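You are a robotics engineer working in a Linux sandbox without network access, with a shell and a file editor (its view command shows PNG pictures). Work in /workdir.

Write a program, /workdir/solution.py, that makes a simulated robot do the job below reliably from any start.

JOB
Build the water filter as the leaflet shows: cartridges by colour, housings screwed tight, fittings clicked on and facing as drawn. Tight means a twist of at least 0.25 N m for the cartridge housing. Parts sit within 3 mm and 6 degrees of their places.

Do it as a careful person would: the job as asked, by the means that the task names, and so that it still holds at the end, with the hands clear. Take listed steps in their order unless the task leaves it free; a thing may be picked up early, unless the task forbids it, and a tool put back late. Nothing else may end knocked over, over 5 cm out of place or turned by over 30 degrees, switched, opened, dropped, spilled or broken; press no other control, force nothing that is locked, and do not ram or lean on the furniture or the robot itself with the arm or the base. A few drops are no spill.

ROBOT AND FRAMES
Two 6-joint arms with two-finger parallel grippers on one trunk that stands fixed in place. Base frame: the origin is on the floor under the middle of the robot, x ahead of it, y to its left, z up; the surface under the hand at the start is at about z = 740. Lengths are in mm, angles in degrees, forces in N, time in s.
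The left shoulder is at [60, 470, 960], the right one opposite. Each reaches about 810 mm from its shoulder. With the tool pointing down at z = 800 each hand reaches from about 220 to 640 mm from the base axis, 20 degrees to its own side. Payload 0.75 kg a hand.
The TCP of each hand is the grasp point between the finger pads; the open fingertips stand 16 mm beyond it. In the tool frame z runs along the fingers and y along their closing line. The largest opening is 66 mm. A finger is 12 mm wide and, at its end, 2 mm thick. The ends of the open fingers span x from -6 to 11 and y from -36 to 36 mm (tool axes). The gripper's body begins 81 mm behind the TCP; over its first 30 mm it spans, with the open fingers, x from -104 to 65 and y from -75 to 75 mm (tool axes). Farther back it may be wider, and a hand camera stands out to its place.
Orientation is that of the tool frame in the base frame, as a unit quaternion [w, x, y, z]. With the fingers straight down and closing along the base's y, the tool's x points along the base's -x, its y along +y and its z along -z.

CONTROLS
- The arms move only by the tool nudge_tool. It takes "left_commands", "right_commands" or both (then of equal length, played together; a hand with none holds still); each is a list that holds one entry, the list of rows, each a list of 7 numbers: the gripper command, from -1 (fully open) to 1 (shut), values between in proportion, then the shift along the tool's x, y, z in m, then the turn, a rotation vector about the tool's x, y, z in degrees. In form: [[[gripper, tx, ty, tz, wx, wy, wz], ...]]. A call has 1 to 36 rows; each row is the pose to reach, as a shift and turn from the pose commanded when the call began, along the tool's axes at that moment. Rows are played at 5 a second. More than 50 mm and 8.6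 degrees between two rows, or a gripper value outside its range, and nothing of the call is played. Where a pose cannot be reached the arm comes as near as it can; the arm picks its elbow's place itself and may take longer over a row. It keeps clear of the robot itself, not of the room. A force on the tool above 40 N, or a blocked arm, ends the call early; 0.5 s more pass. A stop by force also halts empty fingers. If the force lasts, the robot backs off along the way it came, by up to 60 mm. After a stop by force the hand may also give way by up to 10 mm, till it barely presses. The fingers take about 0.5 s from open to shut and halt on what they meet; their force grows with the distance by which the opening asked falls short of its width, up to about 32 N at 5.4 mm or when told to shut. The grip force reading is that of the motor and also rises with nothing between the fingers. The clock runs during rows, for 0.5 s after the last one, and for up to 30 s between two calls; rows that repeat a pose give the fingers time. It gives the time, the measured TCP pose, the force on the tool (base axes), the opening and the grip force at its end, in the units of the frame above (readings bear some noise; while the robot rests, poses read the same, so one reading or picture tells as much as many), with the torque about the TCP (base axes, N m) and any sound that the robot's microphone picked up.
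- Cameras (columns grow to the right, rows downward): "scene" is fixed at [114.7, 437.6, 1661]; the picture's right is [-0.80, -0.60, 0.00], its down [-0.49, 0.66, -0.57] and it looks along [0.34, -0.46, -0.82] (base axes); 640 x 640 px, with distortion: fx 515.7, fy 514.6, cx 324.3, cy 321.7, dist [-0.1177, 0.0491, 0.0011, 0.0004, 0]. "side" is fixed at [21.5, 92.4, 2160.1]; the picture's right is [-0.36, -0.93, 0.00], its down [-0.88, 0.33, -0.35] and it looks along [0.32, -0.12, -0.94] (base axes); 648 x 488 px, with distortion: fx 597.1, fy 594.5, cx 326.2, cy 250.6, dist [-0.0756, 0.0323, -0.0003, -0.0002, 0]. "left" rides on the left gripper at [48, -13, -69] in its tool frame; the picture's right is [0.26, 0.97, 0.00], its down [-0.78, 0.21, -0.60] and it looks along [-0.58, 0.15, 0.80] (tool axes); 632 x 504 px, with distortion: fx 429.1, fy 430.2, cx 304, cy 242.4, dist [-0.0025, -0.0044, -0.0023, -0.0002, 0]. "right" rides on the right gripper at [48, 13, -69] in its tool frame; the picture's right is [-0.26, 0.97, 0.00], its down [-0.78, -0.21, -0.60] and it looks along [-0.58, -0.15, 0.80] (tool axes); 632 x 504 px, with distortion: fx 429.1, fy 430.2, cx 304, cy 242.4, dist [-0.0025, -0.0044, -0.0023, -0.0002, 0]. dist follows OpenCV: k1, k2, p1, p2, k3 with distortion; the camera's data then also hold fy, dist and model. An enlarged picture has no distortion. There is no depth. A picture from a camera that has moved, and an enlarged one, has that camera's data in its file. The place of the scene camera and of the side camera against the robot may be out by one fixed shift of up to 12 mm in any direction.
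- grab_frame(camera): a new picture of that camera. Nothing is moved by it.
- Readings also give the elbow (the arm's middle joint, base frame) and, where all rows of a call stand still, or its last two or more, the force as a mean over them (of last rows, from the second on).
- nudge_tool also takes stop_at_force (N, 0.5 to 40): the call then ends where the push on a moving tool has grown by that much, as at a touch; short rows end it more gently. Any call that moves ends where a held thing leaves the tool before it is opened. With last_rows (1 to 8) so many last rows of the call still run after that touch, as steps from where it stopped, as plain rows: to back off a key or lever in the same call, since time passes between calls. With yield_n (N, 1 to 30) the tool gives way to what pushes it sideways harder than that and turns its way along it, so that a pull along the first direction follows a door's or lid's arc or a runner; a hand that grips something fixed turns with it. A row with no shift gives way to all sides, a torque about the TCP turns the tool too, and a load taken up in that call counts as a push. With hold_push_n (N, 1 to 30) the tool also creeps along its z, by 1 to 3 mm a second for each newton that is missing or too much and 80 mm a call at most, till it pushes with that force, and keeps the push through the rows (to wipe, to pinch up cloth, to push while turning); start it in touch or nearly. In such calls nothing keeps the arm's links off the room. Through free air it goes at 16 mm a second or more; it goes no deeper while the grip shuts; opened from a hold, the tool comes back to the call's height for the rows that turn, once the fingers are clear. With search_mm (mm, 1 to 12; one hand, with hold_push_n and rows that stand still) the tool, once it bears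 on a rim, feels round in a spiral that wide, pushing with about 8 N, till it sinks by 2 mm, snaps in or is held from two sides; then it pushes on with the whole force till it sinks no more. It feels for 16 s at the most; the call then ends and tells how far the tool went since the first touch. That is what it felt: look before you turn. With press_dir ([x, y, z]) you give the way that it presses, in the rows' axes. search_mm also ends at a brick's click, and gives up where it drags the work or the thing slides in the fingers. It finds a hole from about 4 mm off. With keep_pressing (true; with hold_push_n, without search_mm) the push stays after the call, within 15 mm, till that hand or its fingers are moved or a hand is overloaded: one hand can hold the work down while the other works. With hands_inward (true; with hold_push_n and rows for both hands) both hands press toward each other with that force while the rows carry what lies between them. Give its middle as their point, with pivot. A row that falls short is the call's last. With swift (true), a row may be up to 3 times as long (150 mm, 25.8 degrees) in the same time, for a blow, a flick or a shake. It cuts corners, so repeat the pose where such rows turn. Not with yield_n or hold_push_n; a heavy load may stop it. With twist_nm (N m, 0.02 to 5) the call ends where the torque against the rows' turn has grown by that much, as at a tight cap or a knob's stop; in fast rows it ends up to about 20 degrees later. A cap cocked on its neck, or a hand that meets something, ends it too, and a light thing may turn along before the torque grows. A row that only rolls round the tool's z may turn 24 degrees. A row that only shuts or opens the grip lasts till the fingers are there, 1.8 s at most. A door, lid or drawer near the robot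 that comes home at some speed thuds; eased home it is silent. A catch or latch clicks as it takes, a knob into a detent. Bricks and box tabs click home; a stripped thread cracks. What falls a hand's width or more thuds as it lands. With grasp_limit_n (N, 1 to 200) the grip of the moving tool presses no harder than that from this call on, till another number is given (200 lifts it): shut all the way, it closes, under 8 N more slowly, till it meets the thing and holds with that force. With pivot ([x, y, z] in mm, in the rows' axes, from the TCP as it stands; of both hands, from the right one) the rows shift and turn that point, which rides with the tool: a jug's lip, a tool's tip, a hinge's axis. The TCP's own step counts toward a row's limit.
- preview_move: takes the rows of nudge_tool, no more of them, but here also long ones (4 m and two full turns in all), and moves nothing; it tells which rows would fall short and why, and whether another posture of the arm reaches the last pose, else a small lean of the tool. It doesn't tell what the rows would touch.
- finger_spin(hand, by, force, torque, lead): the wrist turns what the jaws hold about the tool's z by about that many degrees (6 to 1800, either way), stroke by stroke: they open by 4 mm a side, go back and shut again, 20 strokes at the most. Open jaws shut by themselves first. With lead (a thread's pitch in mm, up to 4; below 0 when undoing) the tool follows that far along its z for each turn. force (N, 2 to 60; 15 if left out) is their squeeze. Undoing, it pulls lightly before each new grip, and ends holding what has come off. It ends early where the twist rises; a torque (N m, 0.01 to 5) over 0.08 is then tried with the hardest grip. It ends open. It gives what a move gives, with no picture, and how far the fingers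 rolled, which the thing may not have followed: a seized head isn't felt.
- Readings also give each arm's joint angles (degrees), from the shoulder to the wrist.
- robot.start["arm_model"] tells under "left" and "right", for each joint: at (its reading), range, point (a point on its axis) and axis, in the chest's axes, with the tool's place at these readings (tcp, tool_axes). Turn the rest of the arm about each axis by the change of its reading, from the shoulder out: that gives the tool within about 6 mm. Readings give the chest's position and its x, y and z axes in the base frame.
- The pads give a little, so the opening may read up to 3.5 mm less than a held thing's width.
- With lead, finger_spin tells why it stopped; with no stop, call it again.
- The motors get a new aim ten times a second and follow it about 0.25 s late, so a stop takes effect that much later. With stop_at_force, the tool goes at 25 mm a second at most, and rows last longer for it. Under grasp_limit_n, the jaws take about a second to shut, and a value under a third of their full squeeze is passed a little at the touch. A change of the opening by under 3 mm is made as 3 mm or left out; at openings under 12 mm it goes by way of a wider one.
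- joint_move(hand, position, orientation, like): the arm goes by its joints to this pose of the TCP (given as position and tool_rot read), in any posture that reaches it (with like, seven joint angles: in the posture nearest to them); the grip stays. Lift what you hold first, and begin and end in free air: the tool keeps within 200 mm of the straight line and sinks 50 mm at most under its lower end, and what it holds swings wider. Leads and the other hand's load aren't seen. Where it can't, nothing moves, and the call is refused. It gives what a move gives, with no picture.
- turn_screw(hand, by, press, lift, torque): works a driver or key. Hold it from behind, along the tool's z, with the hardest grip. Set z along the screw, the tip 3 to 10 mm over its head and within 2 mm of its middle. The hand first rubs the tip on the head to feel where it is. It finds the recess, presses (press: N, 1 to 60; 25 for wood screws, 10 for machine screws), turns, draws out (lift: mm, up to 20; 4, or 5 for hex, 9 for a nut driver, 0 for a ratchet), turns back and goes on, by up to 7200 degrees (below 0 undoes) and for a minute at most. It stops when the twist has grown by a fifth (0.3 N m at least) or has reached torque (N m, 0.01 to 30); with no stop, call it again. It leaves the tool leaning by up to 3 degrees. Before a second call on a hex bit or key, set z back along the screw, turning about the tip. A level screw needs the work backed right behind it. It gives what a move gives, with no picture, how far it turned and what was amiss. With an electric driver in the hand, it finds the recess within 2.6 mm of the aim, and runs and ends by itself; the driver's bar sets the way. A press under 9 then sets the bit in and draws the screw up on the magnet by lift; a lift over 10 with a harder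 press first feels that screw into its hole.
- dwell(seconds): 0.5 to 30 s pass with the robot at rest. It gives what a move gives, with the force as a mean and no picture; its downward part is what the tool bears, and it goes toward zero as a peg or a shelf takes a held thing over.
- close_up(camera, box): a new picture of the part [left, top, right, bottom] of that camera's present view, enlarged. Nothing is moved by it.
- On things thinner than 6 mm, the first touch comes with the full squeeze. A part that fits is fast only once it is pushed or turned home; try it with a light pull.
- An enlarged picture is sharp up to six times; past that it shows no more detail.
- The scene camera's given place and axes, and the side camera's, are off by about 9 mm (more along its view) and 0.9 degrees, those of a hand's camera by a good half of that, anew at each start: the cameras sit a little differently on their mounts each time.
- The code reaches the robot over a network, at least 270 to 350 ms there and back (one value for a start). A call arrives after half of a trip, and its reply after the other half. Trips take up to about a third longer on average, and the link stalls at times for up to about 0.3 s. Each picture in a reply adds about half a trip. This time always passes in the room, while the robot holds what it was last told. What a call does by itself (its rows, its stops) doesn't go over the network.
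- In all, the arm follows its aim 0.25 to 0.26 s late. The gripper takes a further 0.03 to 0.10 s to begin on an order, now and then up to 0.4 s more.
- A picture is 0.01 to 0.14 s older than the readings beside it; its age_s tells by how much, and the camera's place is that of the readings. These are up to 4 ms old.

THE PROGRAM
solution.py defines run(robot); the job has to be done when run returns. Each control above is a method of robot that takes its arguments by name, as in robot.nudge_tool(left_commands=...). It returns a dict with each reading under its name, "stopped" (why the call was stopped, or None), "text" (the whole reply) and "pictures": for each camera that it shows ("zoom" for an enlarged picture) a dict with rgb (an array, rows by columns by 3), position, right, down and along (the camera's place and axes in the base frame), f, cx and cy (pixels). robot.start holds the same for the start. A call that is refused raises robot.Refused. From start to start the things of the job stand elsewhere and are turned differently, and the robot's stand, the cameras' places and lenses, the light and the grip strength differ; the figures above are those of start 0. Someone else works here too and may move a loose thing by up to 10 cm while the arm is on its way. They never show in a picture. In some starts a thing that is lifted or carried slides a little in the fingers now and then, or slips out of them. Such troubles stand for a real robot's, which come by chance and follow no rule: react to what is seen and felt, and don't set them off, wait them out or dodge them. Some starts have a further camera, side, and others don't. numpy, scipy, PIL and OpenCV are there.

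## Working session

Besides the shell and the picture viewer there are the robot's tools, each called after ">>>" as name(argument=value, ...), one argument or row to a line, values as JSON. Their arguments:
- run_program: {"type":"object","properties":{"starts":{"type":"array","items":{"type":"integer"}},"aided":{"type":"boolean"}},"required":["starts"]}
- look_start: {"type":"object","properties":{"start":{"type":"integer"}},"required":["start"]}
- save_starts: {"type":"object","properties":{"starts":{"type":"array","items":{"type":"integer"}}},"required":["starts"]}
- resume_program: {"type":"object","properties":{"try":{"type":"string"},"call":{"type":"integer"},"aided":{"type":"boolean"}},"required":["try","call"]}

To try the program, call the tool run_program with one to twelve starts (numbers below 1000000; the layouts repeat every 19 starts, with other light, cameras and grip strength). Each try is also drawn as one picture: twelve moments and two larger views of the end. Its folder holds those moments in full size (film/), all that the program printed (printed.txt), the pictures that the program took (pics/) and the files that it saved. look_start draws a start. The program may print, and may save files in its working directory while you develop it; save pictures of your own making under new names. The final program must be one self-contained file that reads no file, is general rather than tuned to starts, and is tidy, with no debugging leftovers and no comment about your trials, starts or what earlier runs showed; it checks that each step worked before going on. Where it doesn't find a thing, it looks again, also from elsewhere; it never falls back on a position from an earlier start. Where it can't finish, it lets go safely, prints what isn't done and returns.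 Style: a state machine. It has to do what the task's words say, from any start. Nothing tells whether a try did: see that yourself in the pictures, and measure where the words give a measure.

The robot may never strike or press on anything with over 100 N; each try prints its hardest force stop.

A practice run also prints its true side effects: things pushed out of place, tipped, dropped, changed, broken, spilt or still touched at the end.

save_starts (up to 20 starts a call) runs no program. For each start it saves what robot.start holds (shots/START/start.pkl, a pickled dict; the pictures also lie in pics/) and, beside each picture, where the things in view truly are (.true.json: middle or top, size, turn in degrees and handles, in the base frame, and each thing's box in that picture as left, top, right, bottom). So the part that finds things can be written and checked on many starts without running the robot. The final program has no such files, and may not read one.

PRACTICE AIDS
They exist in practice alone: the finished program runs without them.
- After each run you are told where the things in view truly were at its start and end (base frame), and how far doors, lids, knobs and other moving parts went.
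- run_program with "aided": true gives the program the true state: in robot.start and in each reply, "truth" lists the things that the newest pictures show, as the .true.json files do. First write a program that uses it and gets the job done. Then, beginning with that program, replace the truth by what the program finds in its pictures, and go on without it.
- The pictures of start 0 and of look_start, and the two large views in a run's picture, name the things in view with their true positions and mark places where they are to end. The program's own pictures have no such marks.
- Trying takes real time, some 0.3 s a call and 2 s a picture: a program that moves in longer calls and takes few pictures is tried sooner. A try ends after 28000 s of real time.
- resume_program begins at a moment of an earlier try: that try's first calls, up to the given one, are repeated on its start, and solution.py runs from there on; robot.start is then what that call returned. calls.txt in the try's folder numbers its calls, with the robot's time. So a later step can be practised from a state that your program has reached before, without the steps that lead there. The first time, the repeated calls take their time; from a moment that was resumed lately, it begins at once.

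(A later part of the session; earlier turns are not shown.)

View /workdir/v/m.png

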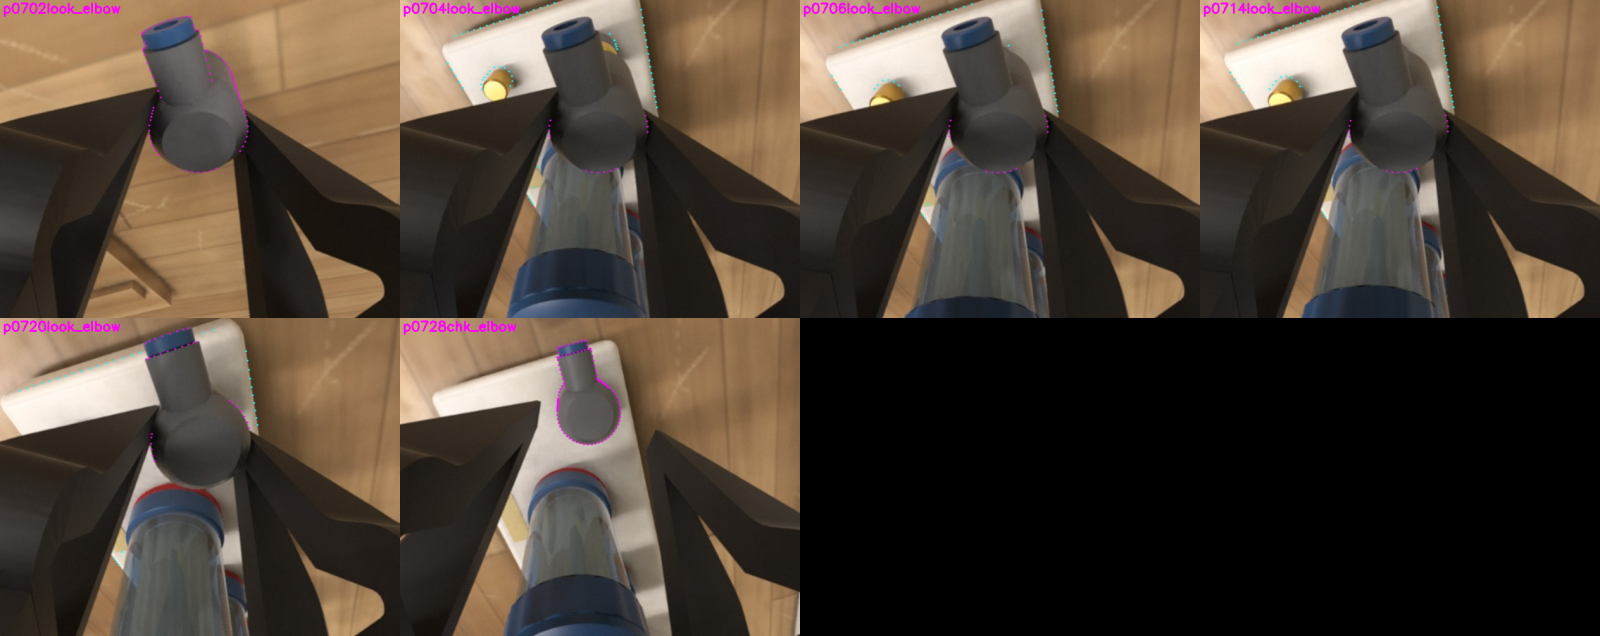

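```bash
cd /workdir; ls src dev; wc -l src/*.py; cat dev/cfg.json 2>/dev/null; ls runs | tail
```

```text
dev:
build.sh
cal1.py
cal32.pkl
cal33.pkl
cal34.pkl
cal35.pkl
cal36.pkl
cal37.pkl
cal38.pkl
cal43.pkl
cal46.pkl
cal47.pkl
cfg.json
col.py
core.py
data.py
e1.py
e2.py
e3.py
e4.py
e5.py
e6.py
e7.py
e8.py
errfit.py
errs.py
ev.sh
fa.py
fb.pkl
fitbase.py
fitfaucet.py
fitparts.py
fr.py
fr2.py
h.py
kin0.py
last_solution.py
lg.sh
lk.py
mont.py
mos19.pkl
mos21.pkl
mos22.pkl
mos23.pkl
mos24.pkl
mos25.pkl
mos26.pkl
mos27.pkl
mos28.pkl
mos29.pkl
mos30.pkl
mos31.pkl
ortho.py
p1.py
par.sh
parts.pkl
sub.py
surv.py
t.py
t10.py
t11.py
t12.py
t13.py
t14.py
t2.py
t3.py
t4.py
t5.py
t6.py
t7.py
t8.py
t9.py
vis0.py
world32.pkl
world33.pkl
world34.pkl
world35.pkl
world36.pkl
world37.pkl
world38.pkl
world43.pkl
world46.pkl
world47.pkl
x0.py
x1.py
x2.py
x3.py

src:
a_geometry.py
b_shapes.py
c_parts.py
d_vision.py
e_search.py
f_arm.py
g_calibration.py
h_world.py
i_planner.py
j_skills.py
k_job.py
   177 src/a_geometry.py
   237 src/b_shapes.py
   161 src/c_parts.py
   178 src/d_vision.py
   173 src/e_search.py
   212 src/f_arm.py
   105 src/g_calibration.py
   216 src/h_world.py
   215 src/i_planner.py
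   408 src/j_skills.py
   346 src/k_job.py
  2428 total
{"mishaps":5}
039_start46
040_start37
041_start33
041_start34
041_start37
041_start46
042_start33
042_start34
042_start37
042_start46
```

```bash
cd /workdir; cat src/k_job.py; cat dev/h.py
```

```text
# ---------------------------------------------------------------- the job

class Seat:
    """Where a kind of thing belongs on the base. It is let go so far above that; from there, it is clear
    of its host at travel and fits it closely below entry."""

    def __init__(self, step, kind, place, height, travel, above=0.0, entry=None):
        self.step, self.kind, self.travel, self.above = step, kind, travel, above
        self.entry = travel if entry is None else entry
        self.local = pose([*place, height])
        self.thing = None

    def pose(self, base):
        return base @ self.local

    def goal(self, base):
        return Places([equivalents(self.kind, shifted(self.pose(base), Z * self.above))], self.travel)


def leaflet(base):
    """The seats in the order of the leaflet's steps; within a step, the farthest first."""
    stations = [(x, 0) for x in STATIONS.values()]
    seats = [*(Seat(2, "seal", place, DECK, 0, 19) for place in stations),
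             *(Seat(3, name, (x, 0), DECK + 14.6, 16.2) for name, x in STATIONS.items()),
             *(Seat(4, "plug", place, DECK + 89.6, 9.8) for place in stations),
             *(Seat(5, "housing", place, DECK + 4.5, 101, 4, 6.1) for place in stations),
             Seat(6, "strainer", INLET, DECK + 1.5, 13.3),
             Seat(7, "gauge", GAUGE_PIN, DECK, 15.8), Seat(7, "elbow", INLET, DECK, 23.4),
             Seat(8, "collar", CAP_PIN, DECK, 23.8), Seat(8, "collar", TAP_PIN, DECK, 23.8),
             Seat(9, "cap", CAP_PIN, DECK + 9, 14.8), Seat(9, "faucet", TAP_PIN, DECK + 9, 14.8)]
    return sorted(seats, key=lambda seat: (seat.step, -norm(seat.pose(base)[:3, 3] - list(SHOULDER.values())).min()))


PUSHES = {"plug": (5,), "faucet": (12, 17, 21) + (24,) * 7, **dict.fromkeys(("gauge", "elbow", "cap"), (12, 17, 22, 27))}
TALL = {*STATIONS, "plug", "housing", "gauge", "faucet"}
LOOKOUTS = ((330, 130), (330, 430), (580, 500), (620, 200))
PATIENCE = 10


class Job:
    """The state machine: each state is a method that returns the next one."""

    def __init__(self, robot):
        self.worker = Worker(robot)
        self.world = self.worker.world
        self.seats = []
        self.seat = self.goal = self.thing = self.transfer = self.target = None
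        self.last_place, self.sought = None, set()
        self.mishaps = self.searches = self.presses = self.moves_made = 0

    def run(self):
        state = self.survey
        while state:
            try:
                state = state()
            except Mishap as mishap:
                print(f"Setback: {mishap}.")
                self.mishaps += 1
                state = self.recover if self.mishaps < PATIENCE + 3 else None
        self.report()

    def report(self):
        undone = [f"step {seat.step}: {seat.kind}" for seat in self.seats if not seat.thing]
        if not self.seats:
            print("Not done: the base was not found, so nothing is built.")
        else:
            print("Not done: " + ", ".join(undone) + "." if undone else "The water filter is built.")

    # Finding things

    def survey(self):
        """Finds the base, learns the errors of the arms from it, and finds all other things."""
        worker, world = self.worker, self.world
        for arm in worker.arms:
            arm.follow([PARK])
        views = []
        for arm in worker.arms:
            worker.use(arm)
            views += worker.look_from(SURVEY)
        world.base.pose = spot_base(views)
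        if world.base.pose is None:
            raise Mishap("the base is not seen")
        for arm in worker.arms[::-1]:
            worker.use(arm)
            place = world.base.pose[:3, 3]
            views += worker.look_round(place + unit(SHOULDER[arm.hand] - place) * [50, 50, 0] + Z * DECK, 8)
        base, _ = calibrate(worker.rig.arms, views, world.base.pose)
        world.move_base(base)
        world.find(views)
        worker.travel(PARK)
        worker.scene_known = calibrate_scene(worker.rig, world.base.pose, world.others(world.base))
        self.seats = leaflet(world.base.pose)
        return self.choose

    def search(self):
        """Looks for what is missing round the place of the last work; the next time, over the whole table."""
        worker, world = self.worker, self.world
        self.searches += 1 if self.last_place is not None else 2
        views = worker.look_round(self.last_place, 4) if self.last_place is not None else []
        if self.searches > 1:
            for arm in sorted(worker.arms, key=lambda arm: arm is not worker.arm):
                worker.use(arm)
                for x, y in LOOKOUTS:
                    views += worker.look_round(np.array([x, y * np.sign(SHOULDER[arm.hand][1]), TABLE]), 3)
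                views += worker.look_from(SURVEY if self.searches > 2 else [])
        world.review(views)
        for thing in world.missing() & set(world.of(self.seat.kind)):
            place = self.seat.pose(world.base.pose)
            fit, _ = worker.inspect(views, thing, place, place)
            if fit.quality > 0.65 and fit.seen > 0.2:
                self.thing, thing.pose, thing.travel = thing, fit.pose, self.seat.travel
                return self.check
        world.find(views, True, 0.48 if self.searches > 1 else 0.62)
        if self.searches > 1:
            self.sought = world.missing()
            if any(thing.kind == self.seat.kind for thing in self.sought):
                raise Mishap(f"the {self.seat.kind} is not found")
        return self.choose

    def locate(self):
        """Looks at the base again after something that may have pushed it."""
        self.world.locate_base(self.worker.look_round(self.world.base.centre, 2))
        return self.choose

    # Choosing the next move

    @property
    def waiting(self):
        return [seat for seat in self.seats if not seat.thing]

    def choose(self):
        """Takes the next seat of the leaflet and plans the next move for it."""
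        world = self.world
        self.moves_made += 1
        if not self.waiting or self.mishaps >= PATIENCE or self.moves_made > 4 * PATIENCE:
            return self.finish
        self.seat = self.waiting[0]
        self.goal = self.seat.goal(world.base.pose)
        for thing in world.of("housing"):
            if thing.seat is self.seat:
                self.thing = thing
                return self.tighten
        things = [thing for thing in world.of(self.seat.kind) if not thing.seat]
        if world.missing() - (self.sought - set(things)):
            return self.search
        begun = [thing for thing in things if norm(thing.pose[:2, 3] - self.goal.poses[0, 0, :2, 3]) < 35]
        things = begun or things
        bare = [thing for thing in things if not world.covers(thing)]
        options = self.rescues() or self.moves(bare) or self.clearings(things) or self.moves(things)
        if not options and begun and self.seat.kind == "seal":
            self.thing, self.presses = begun[0], 1
            return self.press
        if not options:
            things[0].pose = None
            raise Mishap(f"there is no way to move the {self.seat.kind}")
        self.thing, self.transfer = min(options, key=lambda option: option[1].cost)
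        return self.pick

    def moves(self, things):
        plans = [(thing, plan(self.worker.arms, self.world, thing, self.goal, Terrain(self.world, thing))) for thing in things]
        return [(thing, transfer) for thing, transfer in plans if transfer]

    def put_aside(self, thing, away_from=None):
        """The move, if any, that brings a thing to where it can wait for its turn."""
        world, base, waiting = self.world, self.world.base.pose, self.waiting
        turn = [seat.kind for seat in waiting].index(thing.kind)
        ahead = Terrain(world, thing, more=[(SHAPES[seat.kind], seat.pose(base)) for seat in waiting[:turn]])
        transfer = plan(self.worker.arms, world, thing, waiting[turn].goal(base), Terrain(world, thing), ahead, away_from)
        return [(thing, transfer)] if transfer else []

    def rescues(self):
        """The move of a thing behind the base that the next part would shut off."""
        world, seat = self.world, self.seat
        if seat.kind in TALL:
            terrains = [Terrain(world, *world.loose(), more=more)
                        for more in ((), [(SHAPES[seat.kind], seat.pose(world.base.pose))])]
            for thing in world.loose():
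                if thing.centre[0] > world.base.pose[0, 3] and any(later.kind == thing.kind for later in self.waiting[1:]):
                    now, then = (pick_cost(self.worker.arms, thing, terrain).min() for terrain in terrains)
                    if then > now + 1.5 and (options := self.put_aside((world.covers(thing) or [thing])[0])):
                        return options
        return []

    def clearings(self, things):
        """The move of a loose thing that is in the way of those wanted."""
        world = self.world
        for thing in things:
            near = sorted(world.loose(thing), key=lambda other: norm(other.centre - thing.centre))[:3]
            for other in world.covers(thing) or near:
                if plan(self.worker.arms, world, thing, self.goal, Terrain(world, thing, other)):
                    if options := self.put_aside(other, thing.centre):
                        return options
        return []

    # Moving a thing

    @property
    def clicked(self):
        return self.worker.rig.clicked and self.thing.kind in CLICKING and self.transfer.places is self.goal

    def on_its_pin(self, T):
        """Whether a fitting at this pose only needs a small turn and the push."""
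        miss = difference(self.seat.pose(self.world.base.pose), T)
        return self.thing.kind == self.seat.kind in FACING and norm(miss[:3]) < 7 and norm(miss[3:]) < 30

    def pick(self):
        worker = self.worker
        self.last_place, self.target = self.thing.centre, None
        if not worker.grip(self.thing, self.transfer):
            return self.choose
        if self.transfer.places is self.goal and self.on_its_pin(worker.load_pose) and self.presses < 2:
            return self.push
        worker.lift()
        return self.carry

    def carry(self):
        self.target = self.worker.carry(self.transfer)
        self.last_place = self.target[:3, 3]
        return self.mount if self.transfer.places is self.goal else self.set_down

    def set_down(self):
        worker, places = self.worker, self.transfer.places
        if places.host:
            worker.insert(places.host, inverse(places.host.pose) @ self.target, places.travel, places.travel)
            worker.arm.relax()
        else:
            worker.set_down(self.target)
        worker.let_go(self.transfer.opening)
        self.thing.travel = places.travel
        if places.host:
            worker.observe_on_pin(self.thing, places.host, ON_STAND)
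        else:
            worker.observe(self.thing, self.target)
        return self.choose

    def mount(self):
        """Puts a part in its place. A fitting that has to face one way is not pushed home yet."""
        worker, seat, base = self.worker, self.seat, self.world.base
        local = inverse(base.pose) @ self.target
        self.presses = 0
        if seat.kind == "seal":
            worker.poise_seal(local)
            return self.release
        target = worker.insert(base, local, seat.travel, seat.entry)
        if seat.kind not in FACING:
            worker.push_home(target, PUSHES.get(seat.kind, ()))
        return self.release

    def push(self):
        """Turns a fitting on its pin till it faces as drawn, and pushes it home."""
        worker, seat, base = self.worker, self.seat, self.world.base
        self.presses += 1
        self.target = seat.pose(base.pose)
        for _ in range(4):
            target = worker.line_up(base, seat.local)
            if norm(difference(target, worker.load_pose)[3:]) < 1.2:
                break
            worker.lower(target, worker.height_over(target))
        worker.push_home(target, PUSHES[seat.kind])
        return self.release

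    def release(self):
        if self.seat.kind != "seal":
            self.worker.arm.relax()
        self.worker.let_go(self.transfer.opening)
        if self.clicked:
            self.accept()
            return self.locate
        if self.seat.kind != "housing":
            return self.check
        self.thing.seat, self.thing.pose = self.seat, self.seat.pose(self.world.base.pose)
        return self.tighten

    def tighten(self):
        if not self.worker.screw(self.thing):
            self.thing.seat, self.thing.pose, self.thing.travel = None, None, self.seat.travel
            raise Mishap("the housing does not get tight")
        self.accept()
        return self.locate

    def press(self):
        self.presses += 1
        self.worker.press_seal(self.thing, self.seat.local, 6 + 4 * self.presses)
        return self.check

    def check(self):
        """Looks whether the part sits in its place; in doubt, from other sides too."""
        worker, world, thing, seat = self.worker, self.world, self.thing, self.seat
        thing.travel = seat.travel
        if thing.kind in FACING:
            worker.observe_on_pin(thing, world.base, seat.local)
            if self.presses or not self.on_its_pin(thing.pose):
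                raise Mishap(f"the {thing.kind} has not clicked on")
            return self.choose
        released, thing.pose = thing.pose, seat.pose(world.base.pose)
        view = worker.arm.look()
        fit, sits = worker.inspect([view], thing, seat.pose(worker.regard_host(view, world.base)), released)
        if not sits and (fit.quality < 0.85 or thing.kind != "seal"):
            views = worker.look_round(thing.centre, 3)
            world.locate_base(views)
            fit, sits = worker.inspect(views, thing, seat.pose(world.base.pose), released)
        if sits and thing.kind == "housing":
            thing.seat = seat
            return self.tighten
        if sits and thing.kind not in CLICKING:
            self.accept()
            return self.choose
        thing.pose = fit.pose if fit.quality > 0.45 else None
        if thing.kind == "seal" and thing.pose is not None and self.presses < 4:
            return self.press
        raise Mishap(f"the {thing.kind} does not sit right")

    def accept(self):
        self.thing.seat, self.seat.thing = self.seat, self.thing
        self.thing.pose = self.seat.pose(self.world.base.pose)
        self.mishaps = self.searches = self.moves_made = 0

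    # Ending a move that went wrong, and the job

    def recover(self):
        """Frees the hand; a load that it still has is put down on the table."""
        worker, transfer = self.worker, self.transfer
        worker.arm.relax()
        if worker.load and worker.arm.width < 0.6 * transfer.width:
            self.last_place, worker.load = np.r_[worker.load_pose[:2, 3], TABLE], None
        if worker.load and self.clicked:
            return self.release
        if worker.load and self.mishaps <= PATIENCE:
            if self.target is not None:
                rise = transfer.places.travel + 25 - worker.height_over(self.target)
                worker.arm.glide(shifted(worker.arm.tool, Z * np.clip(rise, 0, 125)))
            self.target = None
            if option := refuge(worker.arm, self.world, worker.load, worker.hold, transfer.width, transfer.opening):
                self.transfer = option
                return self.carry
        worker.back_off()
        return self.locate if self.seats else self.survey if self.mishaps < 3 else self.finish

    def finish(self):
        self.worker.travel(PARK)


def run(robot):
    Job(robot).run()


# ---- dev harness
import pickle, os, time, json, sys, traceback
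np.set_printoptions(precision=1,suppress=True,linewidth=220,legacy='1.25')
CFG=json.load(open('/workdir/dev/cfg.json')); CFG.update(CFG.get(os.getcwd().split('start')[-1],{}))
LOGF=open('log.txt','a'); DEV={'n':0,'t':0,'p':0,'last':None}
def log(*a): print(f"{DEV['n']:4d} {DEV['t']:5.0f}",*a,file=LOGF,flush=True)
def overlay(v,items,name,others=()):
    im=v.rgb.copy()
    for (sh,T),col in zip(items,((255,0,255),(0,255,255),(255,255,0))):
        for u in Outline(v,sh,T,others).pixels: cv2.circle(im,(int(u[0]*16),int(u[1]*16)),14,col,-1,cv2.LINE_AA,4)
    cv2.imwrite(f"p{DEV['n']:04d}{name}.jpg",im[...,::-1],[cv2.IMWRITE_JPEG_QUALITY,88])
class Counted:
    def __init__(s,robot): s.r=robot; s.start=robot.start; s.Refused=robot.Refused
    def __getattr__(s,k):
        def f(**a):
            r=getattr(s.r,k)(**a); DEV['n']+=1; DEV['t']=r.get('time',DEV['t'])
            if 'truth' in r and r['truth']: DEV['truth']=r['truth']
            if 'left_position' in r:
                DEV['last']=r
                extra=[l[:200] for l in r['text'].split('\n') if (not l.startswith(('left','right','time','chest','truth','stop')) or 'reach' in l) and l.strip()]
                if k=='nudge_tool' and (extra or r['stopped']): log('   !!',r['stopped'] or '',*extra)
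            return r
        return f
def snapshot(job):
    w=job.worker; W=job.world
    return dict(n=DEV['n'],t=DEV['t'],arms=[{k:v for k,v in a.__dict__.items() if k!='rig'} for a in w.arms],arm=w.arms.index(w.arm),
        scene=[dict(rgb=v.rgb[:16,:16],f=v.focal[0],fy=v.focal[1],cx=v.middle[0],cy=v.middle[1],dist=v.lens,position=v.eye,right=v.pose[:3,0],down=v.pose[:3,1],along=v.pose[:3,2],size=v.size,known=w.scene_known) for v in [w.rig.scene]][0],
        things=[(t.pose,t.travel,(t.seat.kind,t.seat.local,t.seat.thing is t) if t.seat else None) for t in W.things],inland=W.inland,base0=DEV.get('base0'),kinds=[s.kind for s in job.seats],last=getattr(job,'last_place',None))
def restore(robot,d):
    job=Job.__new__(Job); w=Worker.__new__(Worker); rig=Rig.__new__(Rig); rig.robot=robot; rig.clicked=False; rig.scene=View(d['scene']); rig.scene.size=d['scene']['size']; rig.arms={}
    for a in d['arms']:
        arm=rig.arms[a['hand']]=Arm.__new__(Arm); arm.__dict__=dict({'doubt':3.0},**a,rig=rig)
    R=Rig; globals()['Rig']=lambda robot: rig
    job.__init__(robot); globals()['Rig']=R
    job.worker.scene_known=d['scene']['known']; job.worker.arm=job.worker.arms[d['arm']]; W=job.world; W.inland=d['inland']; DEV.update(n=d['n'],t=d['t'],base0=d['base0']); job.last_place=d['last']
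    job.seats=leaflet(d['base0'])
    for t,(P,tr,k) in zip(W.things,d['things']):
        t.pose,t.travel=P,tr
        if k is not None: t.seat=min((s for s in job.seats if s.kind==k[0]),key=lambda s:norm(s.local[:3,3]-k[1][:3,3])); t.seat.thing=t if len(k)<3 or k[2] else None
    return job
def patch(cls,name):
    def deco(f):
        old=getattr(cls,name)
        def new(self,*a,**k): return f(old,self,*a,**k)
        new.__name__=name; setattr(cls,name,new)
    return deco
_best=best; _fit=fit_pose; _judge=judge; LAST={}
def fit_pose(*a,**k):
    f=_fit(*a,**k); LAST.setdefault('fits',[]).append(f); return f
def judge(*a,**k):
    f=_judge(*a,**k); LAST.setdefault('judged',[]).append(f); return f
def top(key):
    fs=LAST.pop(key,[]); return (_best(fs),len(fs)) if fs else (Fit(np.eye(4)),0)
FR=[]; LOOKS=[]
@patch(Arm,'send')
def _(old,s,aims,**o):
    a0,q0=s.aim.copy(),s.q.copy(); ok=False
    try: old(s,aims,**o); ok=True
    finally: FR.append((s.hand,DEV['n'],DEV['t'],a0,np.array(aims),q0,s.q.copy(),ok,s.force,s.torque))
@patch(Arm,'look')
def _(old,s,*a):
    LAST.clear(); LAST['view']=v=old(s,*a); w=DEV.get('worker')
    if w and w.world.surveyed: LOOKS.append(dict(n=DEV['n'],hand=s.hand,pose=v.pose,tool=s.tool,width=s.width,jpg=cv2.imencode('.jpg',v.rgb[...,::-1],[cv2.IMWRITE_JPEG_QUALITY,97])[1],focal=v.focal,middle=v.middle,lens=v.lens,things=[(t.kind,t.pose) for t in w.world.things],load=(w.load.kind,w.load_pose) if w.load else None))
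    return v
@patch(Rig,'overlook')
def _(old,r,*a):
    LAST.clear(); LAST['view']=v=old(r,*a); w=DEV.get('worker'); s=w.arm
    LOOKS.append(dict(n=DEV['n'],far=True,hand=s.hand,pose=v.pose,tool=s.tool,width=s.width,jpg=cv2.imencode('.jpg',v.rgb[...,::-1],[cv2.IMWRITE_JPEG_QUALITY,97])[1],focal=v.focal,middle=v.middle,lens=v.lens,things=[(t.kind,t.pose) for t in w.world.things],load=(w.load.kind,w.load_pose) if w.load else None))
    return v
_cs=calibrate_scene
def calibrate_scene(rig,base,oth):
    T=rig.scene.pose; ok=_cs(rig,base,oth); f=LAST['fits'][-1]; log(f'scene {ok} q{f.quality:.2f} s{f.seen:.2f}',difference(T,rig.scene.pose)); overlay(LAST['view'],[(SHAPES['base'],f.pose)],'scene'); return ok
@patch(Worker,'observe')
def _(old,s,thing,T):
    try: return old(s,thing,T)
    finally:
        f,n=top('judged'); log(f'  observe {thing.kind} q{f.quality:.2f} s{f.seen:.2f} n{n}',difference(T,f.pose,thing.shape.centre)); overlay(LAST['view'],[(thing.shape,f.pose)],'obs_'+thing.kind)
@patch(Worker,'observe_on_pin')
def _(old,s,thing,host,local):
    try: return old(s,thing,host,local)
    finally:
        f,vs,P=LAST.pop('facing',(None,0,0))
        if f:
            log(f'  PIN {thing.kind} q{f.quality:.2f} s{f.seen:.2f}',difference(P,f.pose)); ims=[]
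            for v in vs:
                im=v.rgb.copy()
                for u in Outline(v,thing.shape,f.pose,s.world.others(thing)).pixels: cv2.circle(im,(int(u[0]*16),int(u[1]*16)),11,(255,0,255),-1,cv2.LINE_AA,4)
                ims.append(im[:380,110:510])
            cv2.imwrite(f"p{DEV['n']:04d}pin_{thing.kind}.jpg",np.hstack(ims)[...,::-1])
_facing=facing
def facing(views,shape,P,oth):
    f=_facing(views,shape,P,oth); LAST['facing']=(f,views,P); return f
@patch(Worker,'press_seal')
def _(old,s,seal,local,F):
    high=unit(seal.pose[:3,2]*[-1,-1,0]); old(s,seal,local,F); T=s.arm.tool@pose(Z*BACK); log(f'  pressed F{F} {s.arm.hand} lean {angle(T[:3,2],-Z):.0f} line {angle(T[:3,1],high):.0f}',apply(T,TIP)-(s.world.base.pose@local)[:3,3],FR[-2][8])
@patch(Worker,'regard_load')
def _(old,s,view):
    P=s.load_pose; LAST.pop('fits',0)
    try: return old(s,view)
    finally:
        q=LAST['fits'][0].quality; f,n=top('fits'); log(f'  load {s.load.kind} q{q:.2f}'+(f'/{f.quality:.2f}' if n>1 else ''),f's{f.seen:.2f}',difference(P,s.load_pose),'w',s.arm.width); overlay(view,[(s.load.shape,s.load_pose)],'look_'+s.load.kind)
@patch(Worker,'regard_host')
def _(old,s,view,host):
    P=host.pose; LAST.pop('fits',0)
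    try: return old(s,view,host)
    finally:
        f,n=top('fits'); log(f'  host {host.kind} q{f.quality:.2f} s{f.seen:.2f} n{n}',difference(P,f.pose))
        if s.load: overlay(view,[(s.load.shape,s.load_pose),(host.shape,f.pose)],'look_'+s.load.kind,s.world.others(host)+[(s.load.shape,s.load_pose)])
@patch(Worker,'line_up')
def _(old,s,host,local):
    T=old(s,host,local); log('  rel',difference(T,s.load_pose)); return T
@patch(Worker,'bring')
def _(old,s,T,shift,*a):
    n=DEV['n']; old(s,T,shift,*a); log('  bring',shift,'miss',difference(shifted(T,shift),s.load_pose),'n',DEV['n']-n)
@patch(Worker,'lower')
def _(old,s,T,h,force=0.0):
    try: old(s,T,h,force)
    finally: log(f'  lower {h:.1f} F{force}',difference(T,s.load_pose),'F',s.arm.force,'w',s.arm.width)
@patch(Arm,'jaws')
def _(old,s,w,*a,**k):
    T=s.tool; old(s,w,*a,**k); log(f'  jaws {w} -> {s.width}',difference(T,s.tool,TIP)[:3])
@patch(Worker,'push_home')
def _(old,s,T,F):
    r=old(s,T,F)
    if CFG.get('probe'):
        a=s.arm; a.relax(); H=a.tool; c=s.load_pose[:3,3]
        for d in (8,-8,0):
            a.glide(moved(H,np.r_[0,0,0,0,0,d],c),free=False); log('   twist',d,difference(H,a.tool)[3:],a.torque*100); s.regard_load(a.look())
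        a.glide(H,push=Z*5); log('   pull',difference(H,a.tool)[:3],a.force); a.glide(H,free=False)
    return r
@patch(Worker,'turn')
def _(old,s,tools,pace,tw):
    n=len(tw); r=old(s,tools,pace,tw); log('  turn',r,(np.array(tw[n:])*100).round().astype(int),'F',s.arm.force,'lean',angle(tools[0,:3,2],-Z).round(),tools[0,:3,3],s.arm.tool[:3,3]-tools[0,:3,3]); return r
@patch(Arm,'seek')
def _(old,s):
    T=s.tool; old(s); log('  SEEK',difference(T,s.tool)[:3])
@patch(Worker,'poise_seal')
def _(old,s,local):
    n=DEV['n']; old(s,local); log('  poised',difference(s.world.base.pose@local,s.load_pose),DEV['n']-n,s.arm.force)
@patch(Worker,'inspect')
def _(old,s,views,thing,T,rel):
    f,ok=old(s,views,thing,T,rel); log(f'  check {thing.kind} {ok} q{f.quality:.2f} s{f.seen:.2f}',difference(T,f.pose)); overlay(views[-1],[(thing.shape,f.pose)],'chk_'+thing.kind,s.world.others(thing)); return f,ok
@patch(World,'locate_base')
def _(old,s,views):
    T=s.base.pose; LAST.pop('judged',0); old(s,views); f,n=top('judged'); log(f'  locate q{f.quality:.2f} s{f.seen:.2f}',difference(T,f.pose),'moved' if s.base.pose is not T else '')
@patch(Job,'pick')
def _(old,s):
    t=s.transfer; log(f"TRANSFER {s.thing.kind} {t.arm.hand} from",s.thing.centre.round(),f'tilt {angle(s.thing.pose[:3,2],Z):.0f} at {apply(t.hold,TIP*.7)[2]:.0f} lean {angle((t.source@t.hold)[:3,2],-Z):.0f} w {t.width} ->','SEAT' if t.places is s.goal else 'STAND' if t.places.host else 'table',t.poses[0,:3,3].round(),f'tilt {angle(t.poses[0,:3,2],Z):.0f} lean {angle((t.poses[0]@t.hold)[:3,2],-Z):.0f} cost {t.cost:.1f}')
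    return old(s)
def pack(v): return dict(pose=v.pose,screens=[(round(v.arm.width),v.screens[0][1])],hand=v.arm.hand,q=v.q,jpg=cv2.imencode('.jpg',v.rgb[...,::-1],[cv2.IMWRITE_JPEG_QUALITY,97])[1],focal=v.focal,middle=v.middle,lens=v.lens)
@patch(World,'find')
def _(old,s,views,*a):
    pickle.dump(dict(views=[pack(v) for v in views],things=[(t.kind,t.pose) for t in s.things],inland=s.inland,args=a),open(f"find{DEV['n']:04d}.pkl",'wb'))
    miss=[t for t in s.things if t.pose is None]; old(s,views,*a)
    if len(miss)<10: log('  find',[(t.kind,None if t.pose is None else t.centre.round().tolist()) for t in miss])
@patch(Job,'survey')
def _(old,s):
    r=old(s); DEV['base0']=s.world.base.pose
    log('found',[(t.kind,None if t.pose is None else t.centre.round().tolist()) for t in s.world.things]); [log(a.hand,a.errors) for a in s.worker.arms]; return r
def audit(job):
    w,W=job.worker,job.world; ims=[]
    for kinds in (('faucet','cap'),('gauge','elbow')):
        ths=[t for t in W.things if t.kind in kinds and t.seat]
        if not ths: continue
        c=ths[0].centre; w.use(min(w.arms,key=lambda a:norm(SHOULDER[a.hand]-c))); views=w.look_round(c,4)
        B=_judge(views,'base',W.base.pose,W.others(W.base)).pose
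        for t in ths:
            T=t.seat.pose(B); f=_facing(views,t.shape,T,W.others(t)) if t.kind!='cap' else _fit(views,t.shape,T,np.full(6,.05),W.others(t)); log(f'AUDIT {t.kind} q{f.quality:.2f} s{f.seen:.2f}',difference(T,f.pose))
        for v in views:
            im=v.rgb.copy()
            for t in ths:
                for u in Outline(v,t.shape,t.seat.pose(B),W.others(t)).pixels: cv2.circle(im,(int(u[0]*16),int(u[1]*16)),11,(255,0,255),-1,cv2.LINE_AA,4)
            ims.append(im[:340,130:500])
    if ims: cv2.imwrite('audit.jpg',np.vstack([np.hstack(ims[k:k+4]) for k in range(0,len(ims)-3,4)])[...,::-1]); w.travel(PARK)
def run(robot):
    robot=Counted(robot); log(os.getcwd())
    if CFG.get('resume'):
        job=restore(robot,pickle.load(open(CFG['resume'],'rb'))); job.survey=job.choose
    else: job=Job(robot)
    DEV['worker']=job.worker
    for name in [n for n in 'survey search choose pick carry set_down mount tighten check recover finish press release locate push'.split() if hasattr(job,n)]:
        def wrapped(f=getattr(job,name),name=name):
            if name=='choose':
                if CFG.get('kinds'): job.seats=[s for s in job.seats if s.kind in CFG['kinds'] or s.thing]
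                pickle.dump(snapshot(job),open(f"c{DEV['n']:04d}.pkl",'wb'))
                if sum(bool(s.thing) for s in job.seats)>=CFG.get('seats',99) or DEV.get('mis',0)>=CFG.get('mishaps',99): return None
            t0=time.process_time()
            if name=='tighten': log('TIGHTEN')
            if name in ('search','recover','press','push'): log(name.upper())
            try: return f()
            except Mishap as m: log('MISHAP',name,m); DEV['mis']=DEV.get('mis',0)+1; raise
            finally:
                if time.process_time()-t0>5: log('  cpu',name,round(time.process_time()-t0))
        setattr(job,name,wrapped)
    if CFG.get('resume'): job.survey=job.choose
    try: job.run()
    except Exception: log(traceback.format_exc()); print(traceback.format_exc()[-300:])
    try:
        if CFG.get('audit',1): audit(job)
    except Exception: log(traceback.format_exc())
    pickle.dump(FR,open('fr.pkl','wb')); pickle.dump(LOOKS,open('looks.pkl','wb'))
    log('END seated',sum(bool(s.thing) for s in job.seats),'mishaps',DEV.get('mis',0)); print('seated',sum(bool(s.thing) for s in job.seats),'of',len(job.seats),'calls',DEV['n'])
```

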